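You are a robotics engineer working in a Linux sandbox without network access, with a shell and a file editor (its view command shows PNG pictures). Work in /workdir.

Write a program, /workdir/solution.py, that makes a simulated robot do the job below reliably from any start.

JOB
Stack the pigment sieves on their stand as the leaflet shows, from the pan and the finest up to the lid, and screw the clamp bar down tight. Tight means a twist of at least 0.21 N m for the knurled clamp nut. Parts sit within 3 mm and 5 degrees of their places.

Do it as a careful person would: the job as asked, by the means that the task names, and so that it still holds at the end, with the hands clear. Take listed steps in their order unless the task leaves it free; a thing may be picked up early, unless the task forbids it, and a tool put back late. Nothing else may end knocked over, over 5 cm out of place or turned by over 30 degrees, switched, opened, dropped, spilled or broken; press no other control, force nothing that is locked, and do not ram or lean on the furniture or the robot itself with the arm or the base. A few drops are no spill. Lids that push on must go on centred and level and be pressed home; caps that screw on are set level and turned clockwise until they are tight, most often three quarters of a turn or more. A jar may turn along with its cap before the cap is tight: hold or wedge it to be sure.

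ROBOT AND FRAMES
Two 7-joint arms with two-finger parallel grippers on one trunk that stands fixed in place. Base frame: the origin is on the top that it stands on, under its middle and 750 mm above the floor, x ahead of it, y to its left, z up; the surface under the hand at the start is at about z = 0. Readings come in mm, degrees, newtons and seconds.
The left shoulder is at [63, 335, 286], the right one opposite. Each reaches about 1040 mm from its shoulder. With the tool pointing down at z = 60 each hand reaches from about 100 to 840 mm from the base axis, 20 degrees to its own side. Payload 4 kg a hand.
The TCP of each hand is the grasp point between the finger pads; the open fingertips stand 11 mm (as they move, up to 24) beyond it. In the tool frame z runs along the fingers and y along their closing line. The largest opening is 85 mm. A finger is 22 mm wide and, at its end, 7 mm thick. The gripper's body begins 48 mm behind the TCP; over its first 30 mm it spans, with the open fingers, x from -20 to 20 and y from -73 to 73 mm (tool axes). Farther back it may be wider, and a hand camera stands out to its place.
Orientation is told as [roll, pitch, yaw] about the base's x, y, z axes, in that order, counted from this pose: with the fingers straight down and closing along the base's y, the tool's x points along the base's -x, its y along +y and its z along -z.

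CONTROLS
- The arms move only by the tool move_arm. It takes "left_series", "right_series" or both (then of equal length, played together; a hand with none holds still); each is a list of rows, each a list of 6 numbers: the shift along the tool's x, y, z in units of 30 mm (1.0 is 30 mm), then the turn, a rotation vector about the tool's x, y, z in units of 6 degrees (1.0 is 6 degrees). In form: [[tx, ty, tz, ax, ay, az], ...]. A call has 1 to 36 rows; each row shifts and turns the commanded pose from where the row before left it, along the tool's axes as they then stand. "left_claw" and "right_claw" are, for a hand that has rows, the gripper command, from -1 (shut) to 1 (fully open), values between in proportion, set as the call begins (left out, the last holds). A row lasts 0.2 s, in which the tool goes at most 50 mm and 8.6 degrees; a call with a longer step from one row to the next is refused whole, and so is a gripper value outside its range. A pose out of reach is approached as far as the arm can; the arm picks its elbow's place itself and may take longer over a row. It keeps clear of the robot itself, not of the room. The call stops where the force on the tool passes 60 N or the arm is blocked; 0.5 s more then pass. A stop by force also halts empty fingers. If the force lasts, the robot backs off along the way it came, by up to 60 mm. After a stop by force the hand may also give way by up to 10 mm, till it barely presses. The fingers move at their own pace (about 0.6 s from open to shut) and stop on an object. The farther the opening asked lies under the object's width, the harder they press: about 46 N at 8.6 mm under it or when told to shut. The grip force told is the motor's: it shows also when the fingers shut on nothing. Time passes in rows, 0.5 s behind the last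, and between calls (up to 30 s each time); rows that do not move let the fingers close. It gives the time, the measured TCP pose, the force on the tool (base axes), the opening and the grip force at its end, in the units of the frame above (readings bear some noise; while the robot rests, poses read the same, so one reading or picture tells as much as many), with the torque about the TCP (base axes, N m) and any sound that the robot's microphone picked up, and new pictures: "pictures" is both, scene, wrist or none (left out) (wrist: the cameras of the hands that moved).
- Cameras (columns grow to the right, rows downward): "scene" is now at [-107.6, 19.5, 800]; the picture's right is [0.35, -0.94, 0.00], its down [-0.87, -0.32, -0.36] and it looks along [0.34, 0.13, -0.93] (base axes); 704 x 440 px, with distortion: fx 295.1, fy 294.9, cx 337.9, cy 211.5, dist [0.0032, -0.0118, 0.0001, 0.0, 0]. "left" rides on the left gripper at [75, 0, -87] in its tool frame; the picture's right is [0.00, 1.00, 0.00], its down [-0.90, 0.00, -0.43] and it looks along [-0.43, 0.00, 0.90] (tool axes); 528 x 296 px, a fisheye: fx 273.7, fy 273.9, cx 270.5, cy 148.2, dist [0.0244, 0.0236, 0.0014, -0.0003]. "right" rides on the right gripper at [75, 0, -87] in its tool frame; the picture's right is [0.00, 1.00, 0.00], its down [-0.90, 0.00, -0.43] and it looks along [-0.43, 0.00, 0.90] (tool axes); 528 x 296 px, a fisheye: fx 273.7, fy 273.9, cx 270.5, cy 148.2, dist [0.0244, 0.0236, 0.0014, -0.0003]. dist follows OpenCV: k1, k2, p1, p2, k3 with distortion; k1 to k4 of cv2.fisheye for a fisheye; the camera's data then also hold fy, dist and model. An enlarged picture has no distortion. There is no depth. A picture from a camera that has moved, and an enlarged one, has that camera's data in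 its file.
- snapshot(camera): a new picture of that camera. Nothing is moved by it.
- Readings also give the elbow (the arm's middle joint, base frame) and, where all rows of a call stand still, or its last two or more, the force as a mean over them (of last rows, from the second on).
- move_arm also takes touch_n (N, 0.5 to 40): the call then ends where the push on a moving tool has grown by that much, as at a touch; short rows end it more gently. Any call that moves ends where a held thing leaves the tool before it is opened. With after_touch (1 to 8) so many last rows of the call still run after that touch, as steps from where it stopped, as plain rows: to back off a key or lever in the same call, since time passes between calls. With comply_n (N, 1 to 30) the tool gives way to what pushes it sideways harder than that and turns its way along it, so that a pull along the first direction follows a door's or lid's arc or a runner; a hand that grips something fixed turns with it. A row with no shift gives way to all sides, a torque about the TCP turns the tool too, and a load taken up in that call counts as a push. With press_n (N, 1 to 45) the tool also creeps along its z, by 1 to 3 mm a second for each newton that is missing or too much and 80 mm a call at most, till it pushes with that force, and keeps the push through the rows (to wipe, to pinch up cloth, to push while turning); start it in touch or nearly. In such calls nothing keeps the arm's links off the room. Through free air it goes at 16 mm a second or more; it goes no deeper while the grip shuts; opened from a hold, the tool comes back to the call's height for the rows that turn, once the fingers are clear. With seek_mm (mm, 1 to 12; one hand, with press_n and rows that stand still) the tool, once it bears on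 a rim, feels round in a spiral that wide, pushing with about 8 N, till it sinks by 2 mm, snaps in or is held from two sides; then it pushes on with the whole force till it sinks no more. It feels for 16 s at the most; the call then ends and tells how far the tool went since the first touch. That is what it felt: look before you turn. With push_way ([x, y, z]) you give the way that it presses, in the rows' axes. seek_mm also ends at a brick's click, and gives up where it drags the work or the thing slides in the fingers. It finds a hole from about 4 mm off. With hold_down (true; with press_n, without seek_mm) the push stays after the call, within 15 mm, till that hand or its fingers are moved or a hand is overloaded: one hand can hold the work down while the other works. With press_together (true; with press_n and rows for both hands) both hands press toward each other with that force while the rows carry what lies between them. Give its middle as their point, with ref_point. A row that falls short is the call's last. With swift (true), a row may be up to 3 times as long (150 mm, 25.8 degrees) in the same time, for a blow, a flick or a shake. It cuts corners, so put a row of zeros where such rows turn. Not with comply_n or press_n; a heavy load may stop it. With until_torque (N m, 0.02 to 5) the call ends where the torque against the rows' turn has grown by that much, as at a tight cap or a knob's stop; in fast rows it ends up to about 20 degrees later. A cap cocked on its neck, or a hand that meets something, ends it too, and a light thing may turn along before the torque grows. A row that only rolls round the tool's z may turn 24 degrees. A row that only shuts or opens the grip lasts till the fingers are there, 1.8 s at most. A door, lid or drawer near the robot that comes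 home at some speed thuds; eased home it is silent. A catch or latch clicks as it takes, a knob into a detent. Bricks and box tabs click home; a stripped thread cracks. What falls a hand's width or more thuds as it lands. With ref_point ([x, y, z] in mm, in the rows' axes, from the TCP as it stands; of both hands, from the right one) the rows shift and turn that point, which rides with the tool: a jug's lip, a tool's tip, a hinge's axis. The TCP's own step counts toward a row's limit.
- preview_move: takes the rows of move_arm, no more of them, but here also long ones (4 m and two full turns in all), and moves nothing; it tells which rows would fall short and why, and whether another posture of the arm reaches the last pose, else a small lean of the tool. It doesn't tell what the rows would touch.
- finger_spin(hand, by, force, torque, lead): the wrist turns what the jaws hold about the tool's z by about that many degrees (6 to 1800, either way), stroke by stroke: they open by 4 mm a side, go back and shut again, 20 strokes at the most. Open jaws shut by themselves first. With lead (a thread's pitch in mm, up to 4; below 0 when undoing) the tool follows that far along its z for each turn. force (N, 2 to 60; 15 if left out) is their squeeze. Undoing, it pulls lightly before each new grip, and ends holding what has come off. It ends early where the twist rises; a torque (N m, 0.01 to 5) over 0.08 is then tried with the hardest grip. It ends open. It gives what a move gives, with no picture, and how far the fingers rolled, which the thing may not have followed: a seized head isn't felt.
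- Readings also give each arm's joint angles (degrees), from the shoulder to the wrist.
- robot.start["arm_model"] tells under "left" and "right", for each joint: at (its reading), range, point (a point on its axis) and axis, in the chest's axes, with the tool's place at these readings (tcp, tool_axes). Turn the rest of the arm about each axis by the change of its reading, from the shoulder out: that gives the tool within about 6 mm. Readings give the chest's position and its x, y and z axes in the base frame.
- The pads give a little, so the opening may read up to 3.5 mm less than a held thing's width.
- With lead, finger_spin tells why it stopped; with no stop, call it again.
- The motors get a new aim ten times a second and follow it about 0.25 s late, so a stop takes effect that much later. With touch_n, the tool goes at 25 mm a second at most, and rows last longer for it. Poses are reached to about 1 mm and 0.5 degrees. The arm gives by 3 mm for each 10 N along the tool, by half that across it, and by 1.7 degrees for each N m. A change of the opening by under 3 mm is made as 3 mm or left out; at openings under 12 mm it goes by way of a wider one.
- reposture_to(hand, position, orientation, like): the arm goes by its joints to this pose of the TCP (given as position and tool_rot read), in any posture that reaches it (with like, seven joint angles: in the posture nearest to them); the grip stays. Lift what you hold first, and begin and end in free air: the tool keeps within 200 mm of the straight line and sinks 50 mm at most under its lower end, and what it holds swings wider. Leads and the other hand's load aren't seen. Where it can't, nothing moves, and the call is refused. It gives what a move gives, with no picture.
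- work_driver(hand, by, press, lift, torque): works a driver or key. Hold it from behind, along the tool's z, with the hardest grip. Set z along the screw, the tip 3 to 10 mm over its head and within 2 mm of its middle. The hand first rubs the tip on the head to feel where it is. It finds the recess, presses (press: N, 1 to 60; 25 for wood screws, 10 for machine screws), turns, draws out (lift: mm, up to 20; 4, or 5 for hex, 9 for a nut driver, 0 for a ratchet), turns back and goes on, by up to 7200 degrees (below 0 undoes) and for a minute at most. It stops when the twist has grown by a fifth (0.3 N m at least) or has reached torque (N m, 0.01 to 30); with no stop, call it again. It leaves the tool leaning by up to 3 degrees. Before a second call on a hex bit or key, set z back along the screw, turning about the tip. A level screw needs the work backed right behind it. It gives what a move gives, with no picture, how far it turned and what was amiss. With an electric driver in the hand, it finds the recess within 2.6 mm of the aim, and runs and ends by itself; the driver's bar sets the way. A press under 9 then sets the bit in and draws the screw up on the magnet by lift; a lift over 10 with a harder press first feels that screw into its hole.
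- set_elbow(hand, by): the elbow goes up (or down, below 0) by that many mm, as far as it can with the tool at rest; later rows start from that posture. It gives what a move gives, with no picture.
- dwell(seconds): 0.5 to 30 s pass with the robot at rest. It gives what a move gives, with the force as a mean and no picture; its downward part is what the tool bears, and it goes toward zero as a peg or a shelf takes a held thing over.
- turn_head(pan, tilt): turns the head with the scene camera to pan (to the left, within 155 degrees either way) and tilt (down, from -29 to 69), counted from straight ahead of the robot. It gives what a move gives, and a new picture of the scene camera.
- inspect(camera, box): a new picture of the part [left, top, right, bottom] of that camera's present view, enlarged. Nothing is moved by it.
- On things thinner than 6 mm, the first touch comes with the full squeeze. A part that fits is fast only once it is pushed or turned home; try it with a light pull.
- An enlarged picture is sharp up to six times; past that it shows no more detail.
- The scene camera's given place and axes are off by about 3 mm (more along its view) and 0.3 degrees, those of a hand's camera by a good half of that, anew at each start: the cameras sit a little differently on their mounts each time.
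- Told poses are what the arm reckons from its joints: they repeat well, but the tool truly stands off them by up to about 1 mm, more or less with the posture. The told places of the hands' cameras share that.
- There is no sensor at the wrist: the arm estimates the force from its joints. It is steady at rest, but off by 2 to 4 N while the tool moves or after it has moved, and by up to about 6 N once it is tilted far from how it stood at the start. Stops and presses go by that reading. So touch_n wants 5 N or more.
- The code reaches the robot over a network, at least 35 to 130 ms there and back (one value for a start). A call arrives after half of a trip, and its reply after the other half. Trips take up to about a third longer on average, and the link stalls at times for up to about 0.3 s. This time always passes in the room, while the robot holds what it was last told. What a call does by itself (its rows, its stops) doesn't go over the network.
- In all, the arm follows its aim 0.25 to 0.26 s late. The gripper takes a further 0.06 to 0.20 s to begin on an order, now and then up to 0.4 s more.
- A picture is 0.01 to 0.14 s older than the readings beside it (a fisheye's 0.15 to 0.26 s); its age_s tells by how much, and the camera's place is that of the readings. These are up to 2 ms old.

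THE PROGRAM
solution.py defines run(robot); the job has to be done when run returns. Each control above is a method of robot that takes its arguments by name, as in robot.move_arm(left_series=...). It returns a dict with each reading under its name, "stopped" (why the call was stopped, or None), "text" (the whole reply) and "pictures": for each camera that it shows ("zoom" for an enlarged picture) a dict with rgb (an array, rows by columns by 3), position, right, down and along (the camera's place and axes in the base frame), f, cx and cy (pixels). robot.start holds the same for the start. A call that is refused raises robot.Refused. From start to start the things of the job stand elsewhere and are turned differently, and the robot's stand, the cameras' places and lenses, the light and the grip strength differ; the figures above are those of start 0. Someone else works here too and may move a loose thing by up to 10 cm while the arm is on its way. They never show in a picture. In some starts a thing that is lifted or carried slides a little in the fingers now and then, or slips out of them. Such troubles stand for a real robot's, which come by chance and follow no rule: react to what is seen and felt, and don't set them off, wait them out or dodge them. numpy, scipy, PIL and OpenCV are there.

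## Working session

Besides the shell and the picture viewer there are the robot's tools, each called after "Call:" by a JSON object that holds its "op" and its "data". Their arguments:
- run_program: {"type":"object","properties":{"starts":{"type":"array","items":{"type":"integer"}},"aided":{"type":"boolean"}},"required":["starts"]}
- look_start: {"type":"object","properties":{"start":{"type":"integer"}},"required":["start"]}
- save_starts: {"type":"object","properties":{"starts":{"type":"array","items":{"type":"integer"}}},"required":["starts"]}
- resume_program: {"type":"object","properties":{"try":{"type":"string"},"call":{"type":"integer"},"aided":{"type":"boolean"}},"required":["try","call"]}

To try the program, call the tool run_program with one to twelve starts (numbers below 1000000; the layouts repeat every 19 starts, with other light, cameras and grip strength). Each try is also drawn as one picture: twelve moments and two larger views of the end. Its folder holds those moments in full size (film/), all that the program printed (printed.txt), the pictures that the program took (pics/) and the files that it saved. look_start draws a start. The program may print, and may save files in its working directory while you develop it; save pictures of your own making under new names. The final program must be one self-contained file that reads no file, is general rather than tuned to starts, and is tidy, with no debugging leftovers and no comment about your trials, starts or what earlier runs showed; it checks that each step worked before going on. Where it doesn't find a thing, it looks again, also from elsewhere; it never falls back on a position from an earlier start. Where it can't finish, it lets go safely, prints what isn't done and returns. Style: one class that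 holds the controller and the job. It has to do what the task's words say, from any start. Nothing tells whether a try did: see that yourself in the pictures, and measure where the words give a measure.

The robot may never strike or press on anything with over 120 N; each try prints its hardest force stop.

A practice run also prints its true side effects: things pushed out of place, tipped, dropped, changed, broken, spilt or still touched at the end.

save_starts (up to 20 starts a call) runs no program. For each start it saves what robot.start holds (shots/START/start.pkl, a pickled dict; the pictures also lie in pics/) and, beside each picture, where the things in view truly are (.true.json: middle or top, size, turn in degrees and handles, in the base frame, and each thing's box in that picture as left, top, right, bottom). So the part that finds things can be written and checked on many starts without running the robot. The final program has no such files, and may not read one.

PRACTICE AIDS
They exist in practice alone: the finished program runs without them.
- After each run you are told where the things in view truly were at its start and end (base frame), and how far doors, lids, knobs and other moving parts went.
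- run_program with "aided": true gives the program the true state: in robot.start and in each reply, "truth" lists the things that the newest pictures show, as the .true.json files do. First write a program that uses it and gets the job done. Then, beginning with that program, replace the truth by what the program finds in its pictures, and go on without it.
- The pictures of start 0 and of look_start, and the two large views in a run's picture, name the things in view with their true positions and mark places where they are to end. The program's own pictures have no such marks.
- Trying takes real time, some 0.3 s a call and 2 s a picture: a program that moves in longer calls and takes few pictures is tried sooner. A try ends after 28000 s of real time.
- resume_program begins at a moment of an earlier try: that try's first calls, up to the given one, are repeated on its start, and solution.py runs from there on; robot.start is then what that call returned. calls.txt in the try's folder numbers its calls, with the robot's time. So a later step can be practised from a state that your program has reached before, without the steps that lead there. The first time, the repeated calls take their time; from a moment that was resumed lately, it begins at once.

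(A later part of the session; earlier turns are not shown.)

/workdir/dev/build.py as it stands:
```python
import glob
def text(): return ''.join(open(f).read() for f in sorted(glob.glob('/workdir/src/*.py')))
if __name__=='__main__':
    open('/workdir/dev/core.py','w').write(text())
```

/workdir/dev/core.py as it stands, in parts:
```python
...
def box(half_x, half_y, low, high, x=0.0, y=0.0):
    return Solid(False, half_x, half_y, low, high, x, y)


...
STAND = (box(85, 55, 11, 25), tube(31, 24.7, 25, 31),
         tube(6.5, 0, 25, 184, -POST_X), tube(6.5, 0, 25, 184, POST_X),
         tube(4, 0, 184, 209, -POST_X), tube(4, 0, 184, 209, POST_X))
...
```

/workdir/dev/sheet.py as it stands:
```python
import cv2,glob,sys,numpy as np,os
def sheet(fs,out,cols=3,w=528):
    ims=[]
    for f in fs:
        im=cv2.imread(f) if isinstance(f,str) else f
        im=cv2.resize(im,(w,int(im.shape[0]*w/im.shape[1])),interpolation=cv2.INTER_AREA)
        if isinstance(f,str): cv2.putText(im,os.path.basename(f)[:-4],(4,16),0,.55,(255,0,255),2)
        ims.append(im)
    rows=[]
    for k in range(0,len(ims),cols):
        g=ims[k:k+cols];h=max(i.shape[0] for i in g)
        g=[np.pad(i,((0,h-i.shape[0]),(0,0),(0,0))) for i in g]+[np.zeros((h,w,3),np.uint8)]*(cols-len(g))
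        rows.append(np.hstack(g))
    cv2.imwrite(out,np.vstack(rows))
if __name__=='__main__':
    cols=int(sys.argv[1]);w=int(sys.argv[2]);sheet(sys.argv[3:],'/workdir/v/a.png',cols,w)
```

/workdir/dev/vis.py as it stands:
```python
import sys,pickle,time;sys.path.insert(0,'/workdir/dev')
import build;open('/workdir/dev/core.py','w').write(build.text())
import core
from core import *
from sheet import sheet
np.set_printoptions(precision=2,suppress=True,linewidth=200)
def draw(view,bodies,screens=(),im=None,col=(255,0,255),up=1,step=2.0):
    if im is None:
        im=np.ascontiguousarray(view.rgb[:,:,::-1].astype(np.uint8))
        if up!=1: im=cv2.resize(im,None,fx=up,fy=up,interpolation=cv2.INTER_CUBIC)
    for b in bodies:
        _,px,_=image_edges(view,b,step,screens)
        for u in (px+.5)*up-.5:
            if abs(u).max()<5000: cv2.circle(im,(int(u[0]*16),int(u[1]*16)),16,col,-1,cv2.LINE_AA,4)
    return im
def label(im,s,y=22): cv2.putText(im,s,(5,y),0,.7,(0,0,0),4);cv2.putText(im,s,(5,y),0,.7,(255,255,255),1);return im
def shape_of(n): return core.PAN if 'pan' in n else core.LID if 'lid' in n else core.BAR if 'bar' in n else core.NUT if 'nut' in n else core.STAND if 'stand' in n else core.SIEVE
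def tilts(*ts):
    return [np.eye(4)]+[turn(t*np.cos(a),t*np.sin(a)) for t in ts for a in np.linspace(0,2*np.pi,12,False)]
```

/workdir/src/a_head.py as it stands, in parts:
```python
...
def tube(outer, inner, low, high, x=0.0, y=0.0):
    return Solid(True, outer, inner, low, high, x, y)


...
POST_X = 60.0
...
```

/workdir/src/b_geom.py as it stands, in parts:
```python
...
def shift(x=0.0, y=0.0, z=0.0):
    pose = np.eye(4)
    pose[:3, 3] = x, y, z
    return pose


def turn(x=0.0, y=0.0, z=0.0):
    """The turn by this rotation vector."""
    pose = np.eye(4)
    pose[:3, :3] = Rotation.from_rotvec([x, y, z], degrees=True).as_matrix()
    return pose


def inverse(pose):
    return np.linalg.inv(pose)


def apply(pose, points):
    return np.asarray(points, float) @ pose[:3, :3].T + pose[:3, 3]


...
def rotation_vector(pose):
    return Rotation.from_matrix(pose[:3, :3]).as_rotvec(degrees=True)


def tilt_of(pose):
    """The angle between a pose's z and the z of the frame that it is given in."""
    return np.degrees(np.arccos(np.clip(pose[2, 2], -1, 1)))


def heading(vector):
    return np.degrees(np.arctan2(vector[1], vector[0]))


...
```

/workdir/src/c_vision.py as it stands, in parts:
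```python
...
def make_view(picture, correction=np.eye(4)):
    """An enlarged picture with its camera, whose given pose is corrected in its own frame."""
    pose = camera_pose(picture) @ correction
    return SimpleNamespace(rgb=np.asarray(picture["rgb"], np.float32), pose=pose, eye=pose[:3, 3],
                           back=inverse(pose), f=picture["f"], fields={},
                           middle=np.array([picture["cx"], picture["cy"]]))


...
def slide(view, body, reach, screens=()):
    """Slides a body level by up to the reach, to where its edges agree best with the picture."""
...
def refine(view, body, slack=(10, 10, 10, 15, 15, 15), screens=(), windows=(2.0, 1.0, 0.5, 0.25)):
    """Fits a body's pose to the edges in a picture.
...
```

View /workdir/v/a.png

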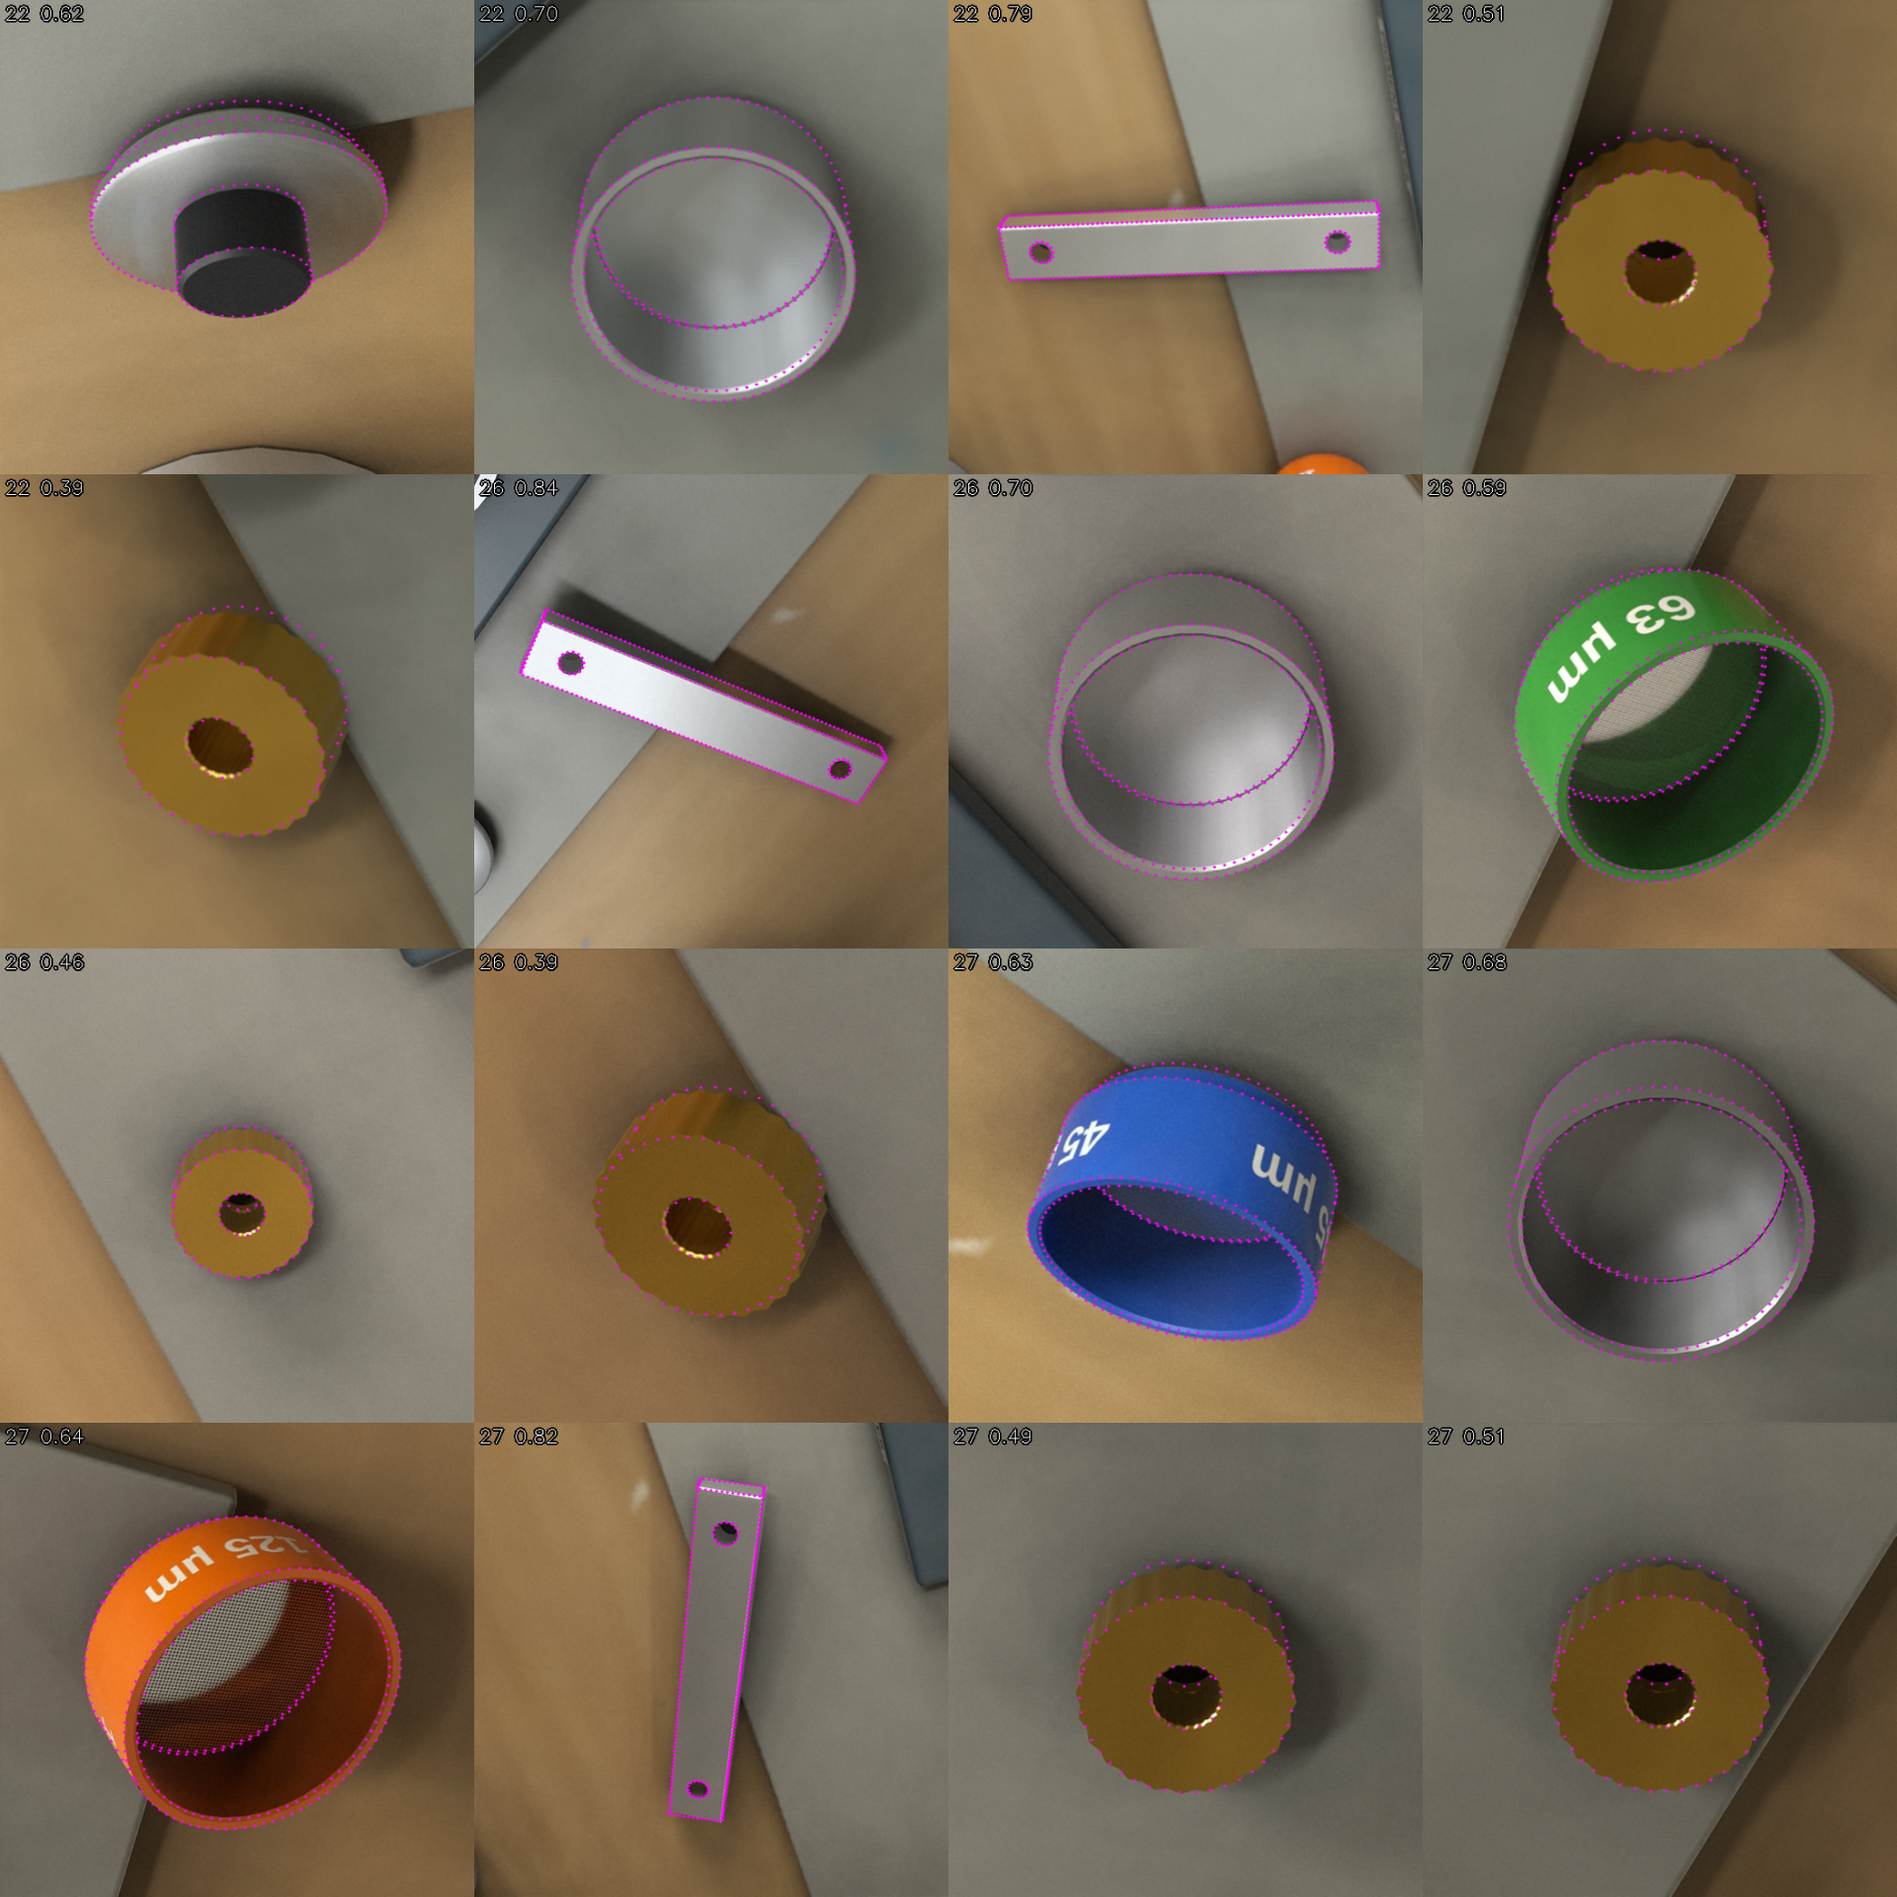

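```bash
cd /workdir && cat dev/side.py; python3 - <<'E'
import pickle
d=pickle.load(open('/workdir/runs/005_start1/log.pkl','rb'))
print(type(d));
for e in (d if isinstance(d,list) else d.items()):
    print([x if isinstance(x,(str,int,float,tuple,list)) else type(x).__name__ for x in e] if not isinstance(e,dict) else e.keys())
E
python3 dev/sheet.py 5 380 runs/005_start1/pics/*zoom.png
```

```text
import sys;sys.path.insert(0,'/workdir/dev')
from xlib import *
from sheet import sheet
def side(z,P,rad,tag,g=5):
    c=np.array(z['position']);v=P-c;v[2]=0;v/=np.linalg.norm(v);u=np.array([v[1],-v[0],0])
    S=264/rad;a=(np.arange(528)-264)/S;A,B=np.meshgrid(a,a)
    T=P+A[...,None]*u-B[...,None]*np.array([0,0,1])
    uv=project(z,T.reshape(-1,3)).reshape(A.shape+(2,)).astype(np.float32)
    im=cv2.remap(z['rgb'][:,:,::-1],uv[...,0],uv[...,1],cv2.INTER_LINEAR);o=im.copy()
    for k in range(-60,300,g):
        cv2.line(o,(int(264+k*S),0),(int(264+k*S),528),(0,255,0),1);cv2.line(o,(0,int(264-(k-P[2])*S)),(528,int(264-(k-P[2])*S)),(0,255,0),1)
    im=cv2.addWeighted(im,.75,o,.25,0)
    for k in range(-60,300,g):
        cv2.putText(im,str(k),(int(264+k*S),522),0,.35,(0,0,255));cv2.putText(im,str(k),(0,int(264-(k-P[2])*S)),0,.35,(0,0,255))
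    cv2.putText(im,f'{tag} cam z {c[2]:.0f} d {np.linalg.norm(c-P):.0f}',(30,15),0,.5,(255,0,255),2)
    return im
if __name__=='__main__':
    log=pickle.load(open(sys.argv[1],'rb'))
    sheet([side(z,P,min(rad,40),tag) for tag,z,P,rad in log if tag in ('yellow','ring','stud1','lid','blue','pan2','ring2','stud1b','stud2b')],'/workdir/v/a.png',3,528)
<class 'list'>
['yellow', 'dict', 'ndarray', 36]
['ring', 'dict', 'ndarray', 60]
['pan', 'dict', 'ndarray', 50]
['stud1', 'dict', 'ndarray', 45]
['stud2', 'dict', 'ndarray', 50]
['lid', 'dict', 'ndarray', 36]
['blue', 'dict', 'ndarray', 40]
['pan2', 'dict', 'ndarray', 36]
['ring2', 'dict', 'ndarray', 60]
['stud1b', 'dict', 'ndarray', 45]
['stud2b', 'dict', 'ndarray', 35]
```

View /workdir/v/a.png

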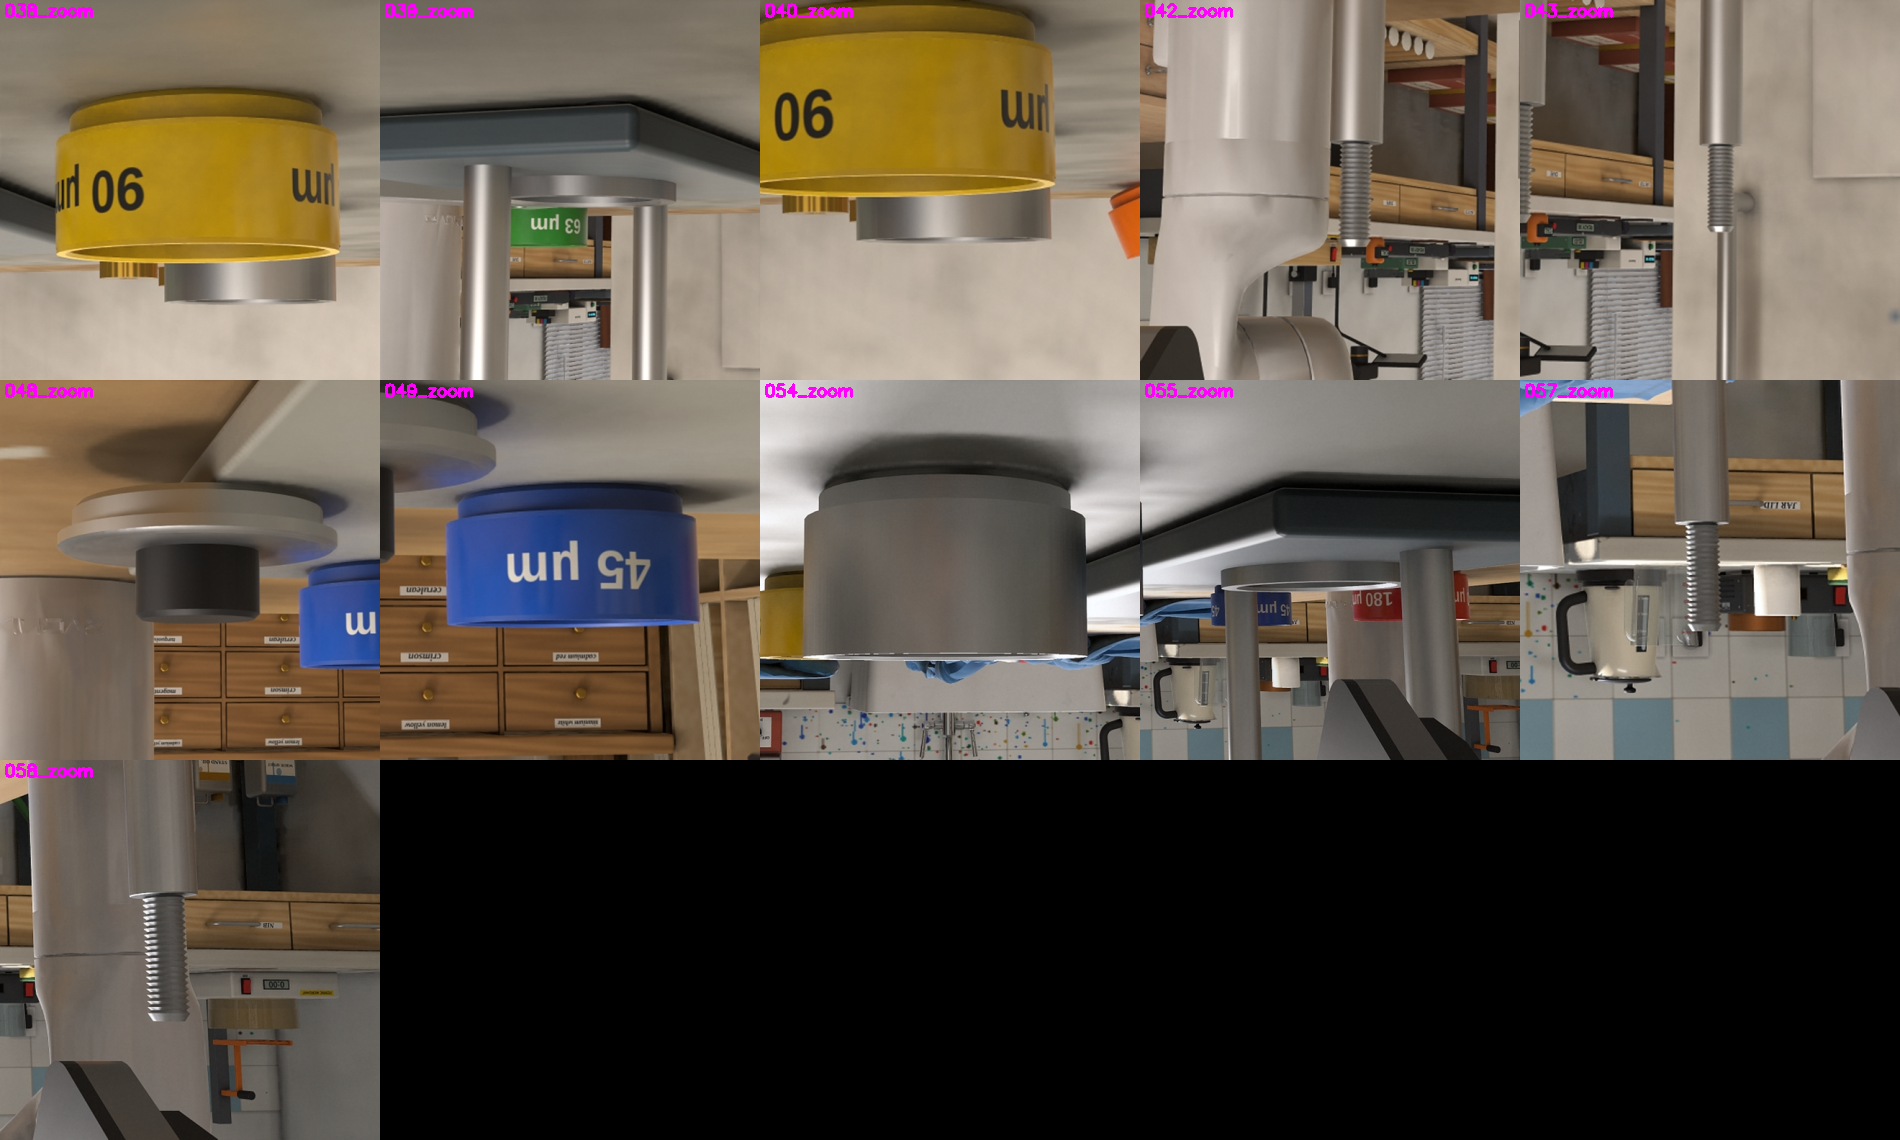

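```bash
cd /workdir && cat > dev/dims.py <<'E'
import sys;sys.path.insert(0,'/workdir/dev')
from vis import *
def tune(make,x0,items,rounds=(0.6,0.3,0.15),windows=(0.6,0.35),slack=(10,10,10,15,15,15)):
    x=np.array(x0,float)
    def ev(x,commit=False):
        sh=make(*x);tot=0
        for it in items:
            f=refine(it['v'],(sh,it['pose']),slack,it.get('screens',()),windows);tot+=f.score
            if commit: it['pose']=f.pose;it['score']=f.score
        return tot/len(items)
    best=ev(x,True);print('start',best)
    for st in rounds:
        for rep in range(2):
            for k in range(len(x)):
                for sg in (1,-1):
                    ok=False
                    while True:
                        y=x.copy();y[k]+=sg*st;e=ev(y)
                        if e>best+2e-4: best=e;x=y;ok=True
                        else: break
                    if ok:break
            best=ev(x,True)
        print(st,round(best,3),x,flush=True)
    return x
E
cat > /tmp/t2.py <<'E'
import sys;sys.path.insert(0,'/workdir/dev')
from dims import *
items=[]
for s in (22,26,27):
    d=pickle.load(open(f'/workdir/runs/010_start{s}/log.pkl','rb'))
    S=[t for t in d['truth'] if 'stand' in t['name']][0]
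    for e in d['log']:
        if e['tag']=='calib':
            v=make_view(e['pic']);T=shift(*S['centre'][:2])@turn(0,0,S['yaw'])
            f=refine(v,(STAND,T),(3,3,3,.3,.3,.5),windows=(4,2,1,.5));items.append(dict(v=v,pose=f.pose))
            print(s,e['hand'],round(f.score,2),(inverse(T)@f.pose)[:3,3],rotation_vector(inverse(T)@f.pose))
def make(a,b,z0,ro,ri,zr,rp,zs,rs,zt):
    return (box(a,b,z0,25),tube(ro,ri,25,zr),tube(rp,0,25,zs,-60),tube(rp,0,25,zs,60),tube(rs,0,zs,zt,-60),tube(rs,0,zs,zt,60))
items=items[::2]
x=tune(make,[85,55,11,31,24.7,31,6.5,184,4,209],items,rounds=(.5,.25),slack=(3,3,3,.3,.3,.5))
sheet([label(draw(it['v'],[(make(*x),it['pose'])],up=2),f"{it['score']:.2f}") for it in items[:2]],'/workdir/v/a.png',2,900)
E
time python3 /tmp/t2.py
```

```text
22 left 0.66 [0.72 1.55 1.45] [-0.02  0.2  -0.09]
22 left 0.71 [2.53 0.29 2.69] [ 0.05 -0.08 -0.06]
22 left 0.65 [-0.37  0.75  1.23] [-0.06 -0.07  0.02]
22 right 0.61 [-0.05 -1.68 -1.25] [-0.11 -0.09  0.08]
22 right 0.63 [ 1.43 -0.39 -0.55] [ 0.05 -0.2   0.09]
22 right 0.69 [-0.34 -0.49  0.22] [-0.15 -0.05  0.15]
26 left 0.7 [-1.12  2.08  1.91] [-0.12  0.25  0.03]
26 left 0.73 [ 2.54 -0.27  2.28] [-0.02 -0.01 -0.02]
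26 left 0.67 [-2.39  0.15  0.68] [-0.24 -0.02  0.08]
26 right 0.66 [-0.68 -1.97  0.22] [-0.15  0.22  0.06]
26 right 0.67 [ 0.64 -0.03  0.64] [-0.18 -0.09  0.09]
26 right 0.72 [-1.83 -1.01  1.41] [0.   0.08 0.12]
27 left 0.66 [-0.25 -3.03 -4.42] [0.08 0.11 0.16]
27 left 0.71 [-3.75 -0.69 -3.17] [-0.14  0.    0.13]
27 left 0.68 [ 1.85 -1.38 -4.27] [ 0.03 -0.02  0.16]
27 right 0.69 [ 0.56 -2.72 -3.97] [-0.26 -0.1   0.09]
27 right 0.69 [ 2.96  0.51 -4.1 ] [ 0.05 -0.44  0.05]
27 right 0.73 [-1.93 -1.38 -3.05] [-0.15  0.15  0.11]
start 0.666301495435366
0.5 0.7 [ 84.   54.5  16.   31.   24.7  30.5   6.5 184.    4.  208. ]
0.25 0.702 [ 83.75  54.5   16.    31.    24.95  30.5    6.5  184.     4.   208.  ]
real	0m29.131s
user	0m28.999s
sys	0m0.312s
```

View /workdir/v/a.png

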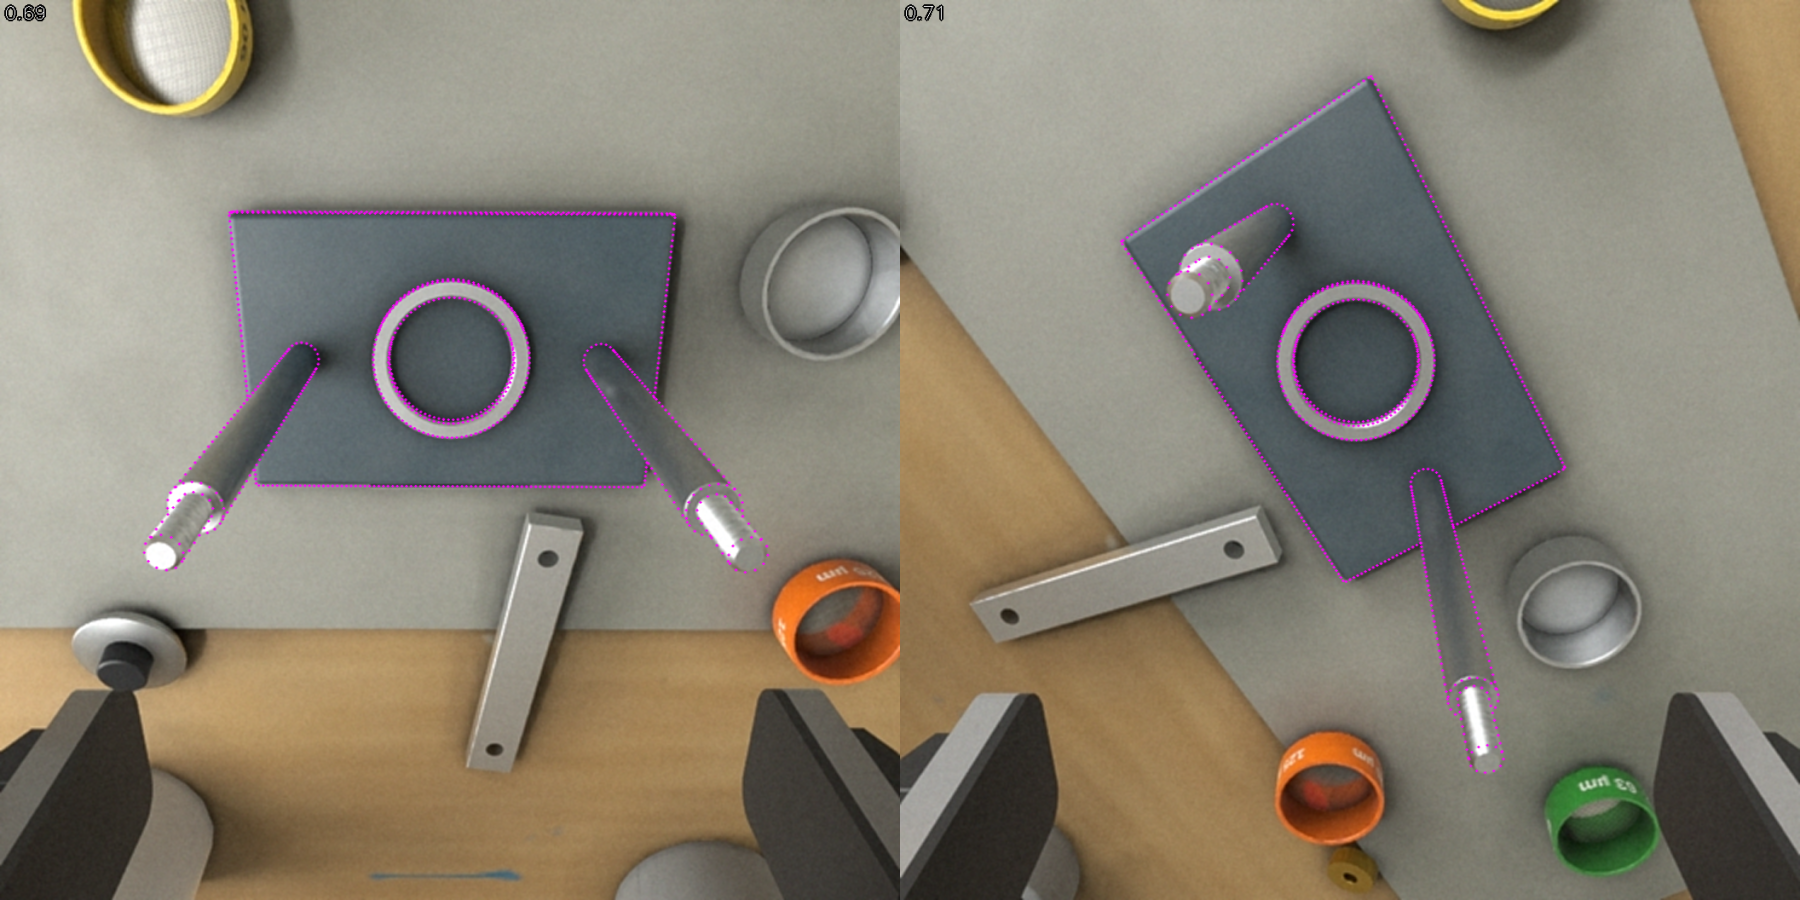

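```bash
cd /workdir && python3 - <<'E'
import re
s=open('src/a_head.py').read()
s=s[:s.index('STAND =')]+'''STAND = (tube(31, 24.9, 25, 31),
         tube(6.5, 0, 25, 184, -POST_X), tube(6.5, 0, 25, 184, POST_X),
         tube(4, 0, 184, 208.5, -POST_X), tube(4, 0, 184, 208.5, POST_X))
PLATE = (box(85, 55, 11, 25),)
BOARD = (box(360, 150, 0, 11),)
'''
open('src/a_head.py','w').write(s)
open('src/c_vision.py','a').write('''

def calibrate(sightings):
    """A hand camera's mounting error and the stand's pose, from the stand as seen in turned views.

    A sighting is the camera's given pose and the stand's pose as fitted with it.
    """
    marks = np.array([(x, 0, z) for x in (-POST_X, POST_X) for z in (30, 200)])
    first = sightings[0][1]

    def unpack(values):
        return (shift(*values[:3]) @ turn(*values[3:6]),
                shift(*(first[:2, 3] + values[6:8])) @ turn(z=heading(first[:, 0]) + values[8]))

    def misfit(values):
        correction, stand = unpack(values)
        errors = [apply(camera @ correction @ inverse(camera) @ seen, marks) - apply(stand, marks)
                  for camera, seen in sightings]
        return np.r_[np.ravel(errors), values[:3] / 5, values[3:6] / 0.3]

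    solution = least_squares(misfit, np.zeros(9))
    return (*unpack(solution.x), np.abs(solution.fun[:-6]).max())
''')
E
cat > /tmp/t3.py <<'E'
import sys;sys.path.insert(0,'/workdir/dev')
from dims import *
items=[];cal={}
for s in (22,26,27):
    d=pickle.load(open(f'/workdir/runs/010_start{s}/log.pkl','rb'))
    S=[t for t in d['truth'] if 'stand' in t['name']][0];T=shift(*S['centre'][:2])@turn(0,0,S['yaw'])
    for h in ('left','right'):
        sg=[]
        for e in d['log']:
            if e['tag']=='calib' and e['hand']==h:
                v=make_view(e['pic'])
                f=refine(v,(STAND,T),(3,3,3,.3,.3,.5),windows=(4,2,1,.5));items.append(dict(v=v,pose=f.pose));sg.append((v.pose,f.pose))
        c,st,err=calibrate(sg);cal[s,h]=c
        print(s,h,c[:3,3],rotation_vector(c),'stand',(inverse(T)@st)[:3,3],rotation_vector(inverse(T)@st),'err',round(err,2),[(inverse(st)@cam@c@inverse(cam)@seen@shift(z=100))[:3,3]-[0,0,100] for cam,seen in sg])
pickle.dump(cal,open('/tmp/cal.pkl','wb'))
def make(ro,ri,zr,z0,rp,zs,rs,zt):
    return (tube(ro,ri,z0,zr),tube(rp,0,z0,zs,-60),tube(rp,0,z0,zs,60),tube(rs,0,zs,zt,-60),tube(rs,0,zs,zt,60))
x=tune(make,[31,24.9,31,25,6.5,184,4,208.5],items,rounds=(.4,.15),slack=(3,3,3,.3,.3,.5))
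E
time python3 /tmp/t3.py
```

```text
22 left [-0.27 -0.2   3.66] [-0.03  0.07  0.03] stand [0.87 0.34 0.  ] [0.   0.   0.01] err 0.28 [array([ 0.19, -0.12, -0.19]), array([-0.01,  0.12,  0.09]), array([-0.19,  0.01,  0.14])]
22 right [ 0.81 -0.57  0.36] [ 0.07 -0.09 -0.05] stand [ 0.16 -0.32  0.  ] [0.  0.  0.2] err 0.66 [array([-0.05, -0.31, -0.64]), array([-0.09,  0.13,  0.48]), array([0.16, 0.16, 0.17])]
26 left [-0.12  1.18  3.86] [0.03 0.12 0.06] stand [-0.12 -0.13  0.  ] [0.   0.   0.04] err 0.28 [array([-0.09, -0.03, -0.18]), array([ 0.03, -0.05,  0.17]), array([0.02, 0.01, 0.03])]
26 right [-0.69 -1.8   1.29] [0.02 0.07 0.04] stand [-0.79 -0.17  0.  ] [0.   0.   0.18] err 0.49 [array([ 0.08, -0.18, -0.4 ]), array([-0.12,  0.01,  0.2 ]), array([-0.02,  0.13,  0.22])]
27 left [-0.63 -1.39 -3.7 ] [-0.03  0.01  0.01] stand [-0.84 -0.35  0.  ] [0.   0.   0.16] err 0.71 [array([ 0.19, -0.01, -0.66]), array([-0.09,  0.07,  0.54]), array([-0.16, -0.06,  0.09])]
27 right [ 0.09  0.19 -2.54] [ 0.21 -0.05 -0.02] stand [ 0.04 -0.04  0.  ] [0.   0.   0.14] err 0.71 [array([ 0.21, -0.1 , -0.64]), array([-0.06, -0.04,  0.6 ]), array([-0.11,  0.13,  0.02])]
start 0.7099955444461159
0.4 0.769 [ 31.4  24.9  26.6  26.6   6.5 183.6   4.  207.7]
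0.15 0.773 [ 31.4   25.05  26.6   26.6    6.35 183.6    4.   207.7 ]
real	0m38.987s
user	0m38.575s
sys	0m0.290s
```

```bash
cd /workdir && cat > /tmp/t4.py <<'E'
import sys;sys.path.insert(0,'/workdir/dev')
from dims import *
cal=pickle.load(open('/tmp/cal.pkl','rb'));I={}
for s in (22,26,27):
    d=pickle.load(open(f'/workdir/runs/010_start{s}/log.pkl','rb'))
    for k,e in enumerate(d['log']):
        if e['tag']=='close' or (e['tag']=='hover' and (k+1==len(d['log']) or d['log'][k+1]['tag']!='close')):
            t=e['thing'];v=make_view(e['pic'],cal[s,e['hand']]);sh=shape_of(t['name'])
            H=[shift(*t['centre'])@T@turn(0,0,t['yaw']+y) for T in tilts(12,24) for y in ((-4,0,4) if sh is BAR else (0,))]
            c=sorted((slide(v,(sh,T),12) for T in H),key=lambda f:-f.score)[:5]
            b=max((refine(v,(sh,f.pose),(5,5,1.5,10,10,10)) for f in c),key=lambda f:f.score)
            I.setdefault(sh,[]).append(dict(v=v,pose=b.pose,t=t,s=s))
def rep(items):
    for it in items: print('  ',it['s'],it['t']['name'][:10],round(it['score'],2),it['pose'][:3,3]-it['t']['centre'],round(tilt_of(it['pose']),1),it['t']['tilt'])
w=sys.argv[1]
if w=='a':
    tune(lambda ri,zb,rs,zl,zf:(tube(27,ri,zb,14),tube(rs,0,zl,zf)),[24.7,-8,24,-12.5,-8],I[SIEVE],rounds=(.4,.15));rep(I[SIEVE])
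    tune(lambda ri,zb,rs,zf:(tube(27,ri,zb,16),tube(rs,0,-14.5,zf)),[24.7,-10,24,-10],I[PAN],rounds=(.4,.15));rep(I[PAN])
else:
    tune(lambda z0,z1,zl,rk,zk:(tube(27,0,z0,z1),tube(24,0,zl,z0),tube(rk,0,z1,zk)),[-5,-2,-9.5,12,10.5],I[LID],rounds=(.4,.15));rep(I[LID])
    tune(lambda a,b,z0,r:(box(a,b,z0,6),tube(r,0,6,6,-60),tube(r,0,6,6,60)),[76,12,-6,4.65],I[BAR],rounds=(.3,.1));rep(I[BAR])
    tune(lambda ri,z0:(tube(13.6,ri,z0,7),),[4.5,-5],I[NUT],rounds=(.4,.15),windows=(1,.5,.5));rep(I[NUT])
E
(python3 /tmp/t4.py a > /tmp/a.txt &) ; python3 /tmp/t4.py b; sleep 3; cat /tmp/a.txt
```

```text
start 0.7312394954100085
0.4 0.748 [-4.6 -2.4 -9.9 11.6 10.5]
0.15 0.762 [-4.75 -2.55 -9.75 11.75 10.35]
   22 sieve lid 0.77 [ 0.84 -0.66 -0.04] 18.4 19
   26 sieve lid 0.75 [-0.28 -0.2   0.63] 1.2 0
   27 sieve lid 0.77 [-0.66  0.62  0.09] 1.9 0
start 0.8350481093691792
0.3 0.849 [75.4  11.7  -6.    4.65]
0.1 0.861 [75.6  11.8  -5.7   4.55]
   22 clamp bar 0.89 [-0.22  0.5   1.26] 8.7 7
   26 clamp bar 0.87 [ 0.15 -0.46  1.63] 7.1 7
   27 clamp bar 0.83 [0.03 0.21 2.51] 7.7 13
start 0.661605654366659
0.4 0.713 [ 4.1 -2.6]
0.15 0.713 [ 4.1 -2.6]
   22 knurled cl 0.73 [1.27 0.27 3.77] 0.8 0
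   22 knurled cl 0.72 [0.67 1.11 2.44] 21.4 21
   26 knurled cl 0.69 [1.22 2.59 4.35] 0.7 0
   26 knurled cl 0.72 [1.65 2.12 4.08] 21.1 21
   27 knurled cl 0.71 [0.86 0.3  3.09] 0.8 0
   27 knurled cl 0.71 [0.8  0.52 3.37] 0.5 0
start 0.7041460257767824
0.4 0.775 [ 24.3  -7.6  24.8 -11.7  -8. ]
0.15 0.78 [ 24.3   -7.45  24.8  -11.55  -7.7 ]
   22 orange tes 0.77 [0.21 0.28 0.39] 0.9 0
   26 green test 0.77 [0.87 0.1  0.32] 26.5 27
   26 orange tes 0.79 [0.58 0.64 0.18] 0.8 0
   27 blue test  0.78 [-0.5  -0.12  0.75] 21.2 22
   27 orange tes 0.78 [-0.07  0.36  1.88] 24.7 25
start 0.7391977272484813
0.4 0.749 [ 24.7 -10.   24.   -9.2]
0.15 0.763 [24.55 -9.4  24.   -9.2 ]
   22 steel pan 0.77 [ 0.11 -0.29  0.01] 0.0 0
   26 steel pan 0.77 [ 0.49  0.52 -0.39] 0.0 0
   27 steel pan 0.75 [-0.12 -0.13 -0.03] 0.4 0
```

```bash
cd /workdir && python3 - <<'E'
import json
for s in range(19):
    d=json.load(open(f'shots/{s}/pics/000_scene.true.json'));d=d if isinstance(d,list) else d['things']
    g=lambda n:[t for t in d if n in t['name']]
    print(s,g('stand')[0]['centre'][:2],g('leaflet')[0]['centre'],g('leaflet')[0]['yaw'],g('leaflet')[0]['size'],[(t['centre'],t['tilt']) for t in g('nut')])
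E
python3 dev/sheet.py 2 800 shots/9/pics/000_scene.png shots/12/pics/000_scene.png shots/2/pics/000_scene.png shots/12/pics/000_left.png
```

```text
0 [330.0, 50.0] [657.0, 17.0, 133.0] -103.0 [420.0, 193.0, 265.0] [([186.0, -254.0, 12.0], 43), ([249.0, -306.0, 18.0], 0)]
1 [330.0, -50.0] [652.0, 12.0, 133.0] -100.0 [420.0, 193.0, 265.0] [([373.0, -389.0, 18.0], 0), ([361.0, -303.0, 18.0], 0)]
2 [520.0, 0.0] [198.0, -54.0, 133.0] 88.0 [420.0, 193.0, 265.0] [([494.0, 353.0, 18.0], 0), ([596.0, 274.0, 18.0], 0)]
3 [330.0, 150.0] [638.0, 167.0, 133.0] -95.0 [420.0, 193.0, 265.0] [([419.0, -225.0, 7.0], 0), ([184.0, -100.0, 10.0], 21)]
4 [330.0, 50.0] [657.0, 36.0, 133.0] -77.0 [420.0, 193.0, 265.0] [([381.0, -183.0, 18.0], 0), ([207.0, -277.0, 18.0], 0)]
5 [520.0, 0.0] [222.0, 8.0, 133.0] 85.0 [420.0, 193.0, 265.0] [([644.0, 240.0, 18.0], 0), ([575.0, 368.0, 12.0], 48)]
6 [520.0, 0.0] [203.0, -15.0, 133.0] 87.0 [420.0, 193.0, 265.0] [([526.0, 183.0, 18.0], 0), ([440.0, 253.0, 18.0], 0)]
7 [330.0, 150.0] [647.0, 175.0, 133.0] -92.0 [420.0, 193.0, 265.0] [([227.0, 34.0, 18.0], 0), ([183.0, -115.0, 9.0], 21)]
8 [330.0, 150.0] [656.0, 167.0, 133.0] -89.0 [420.0, 193.0, 265.0] [([398.0, -124.0, 18.0], 0), ([338.0, -190.0, 18.0], 0)]
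9 [520.0, 0.0] [195.0, 40.0, 133.0] 90.0 [420.0, 193.0, 265.0] [([630.0, 178.0, 18.0], 0), ([340.0, 271.0, 14.0], 90)]
10 [520.0, -100.0] [219.0, -27.0, 133.0] 92.0 [420.0, 193.0, 265.0] [([553.0, 272.0, 9.0], 21), ([409.0, 146.0, 18.0], 0)]
11 [520.0, 100.0] [212.0, 21.0, 133.0] 96.0 [420.0, 193.0, 265.0] [([505.0, 337.0, 18.0], 0), ([550.0, 434.0, 18.0], 0)]
12 [520.0, -50.0] [220.0, 39.0, 133.0] 93.0 [420.0, 193.0, 265.0] [([557.0, 321.0, 9.0], 21), ([457.0, 325.0, 7.0], 0)]
13 [280.0, 100.0] [578.0, 149.0, 133.0] -89.0 [420.0, 193.0, 265.0] [([312.0, -225.0, 18.0], 0), ([263.0, -39.0, 18.0], 0)]
14 [330.0, 50.0] [644.0, 124.0, 133.0] -94.0 [420.0, 193.0, 265.0] [([261.0, -284.0, 18.0], 0), ([514.0, -230.0, 7.0], 0)]
15 [520.0, -50.0] [208.0, 10.0, 133.0] 96.0 [420.0, 193.0, 265.0] [([369.0, 221.0, 18.0], 0), ([397.0, 293.0, 18.0], 0)]
16 [330.0, -50.0] [633.0, -8.0, 133.0] -86.0 [420.0, 193.0, 265.0] [([215.0, -159.0, 18.0], 0), ([368.0, -301.0, 18.0], 0)]
17 [520.0, -50.0] [203.0, 11.0, 133.0] 95.0 [420.0, 193.0, 265.0] [([423.0, 320.0, 10.0], 22), ([627.0, 76.0, 18.0], 0)]
18 [330.0, 50.0] [656.0, 89.0, 133.0] -99.0 [420.0, 193.0, 265.0] [([208.0, -60.0, 18.0], 0), ([343.0, -261.0, 18.0], 0)]
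```

View /workdir/v/a.png

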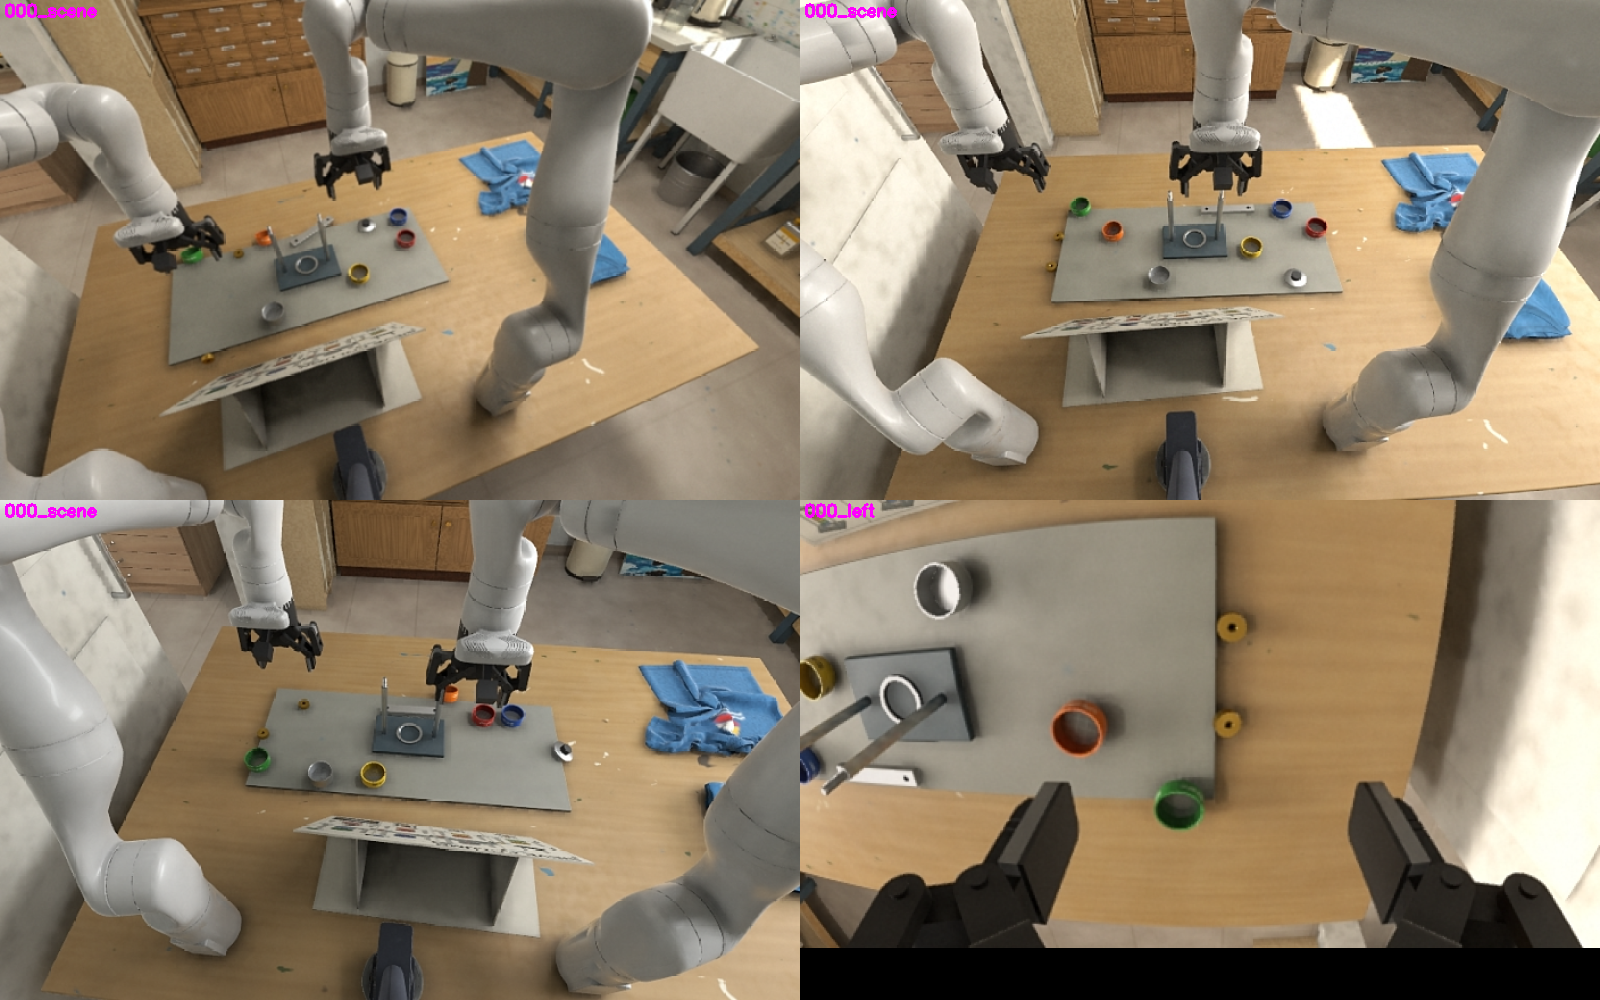

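```bash
cd /workdir && cat > /tmp/t5.py <<'E'
import sys,json;sys.path.insert(0,'/workdir/dev')
from dims import *
items=[]
for s in range(19):
    d=pickle.load(open(f'/workdir/shots/{s}/start.pkl','rb'));v=make_view(d['pictures']['scene'])
    T=json.load(open(f'/workdir/shots/{s}/pics/000_scene.true.json'));T=T if isinstance(T,list) else T['things']
    t=[t for t in T if 'leaflet' in t['name']][0]
    items.append((v,shift(*t['centre'][:2])@turn(z=t['yaw'])))
def sh(k):
    m=np.eye(4);m[1,2]=k;return m
res=[]
for k in np.arange(.3,.7,.03):
  for y0 in range(-98,-70,4):
    S=(box(210,96,0,2),box(210,1,2,265,0,y0))
    res.append((np.mean([slide(v,(S,T@sh(k)),4).score for v,T in items[::2]]),k,y0))
res.sort(reverse=True);print(res[:5]);_,k,y0=res[0];S=(box(210,96,0,2),box(210,1,2,265,0,y0))
sheet([draw(v,[(S,T@sh(k))],up=2,step=8) for v,T in [items[i] for i in (0,2,9,13)]],'/workdir/v/a.png',2,900)
E
time python3 /tmp/t5.py
```

```text
[(np.float32(0.7081648), np.float64(0.5699999999999997), -94), (np.float32(0.6859823), np.float64(0.5699999999999997), -90), (np.float32(0.67513263), np.float64(0.5999999999999996), -98), (np.float32(0.6600741), np.float64(0.5399999999999998), -90), (np.float32(0.65997493), np.float64(0.5399999999999998), -94)]
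real	0m1.438s
user	0m2.102s
sys	0m0.216s
```

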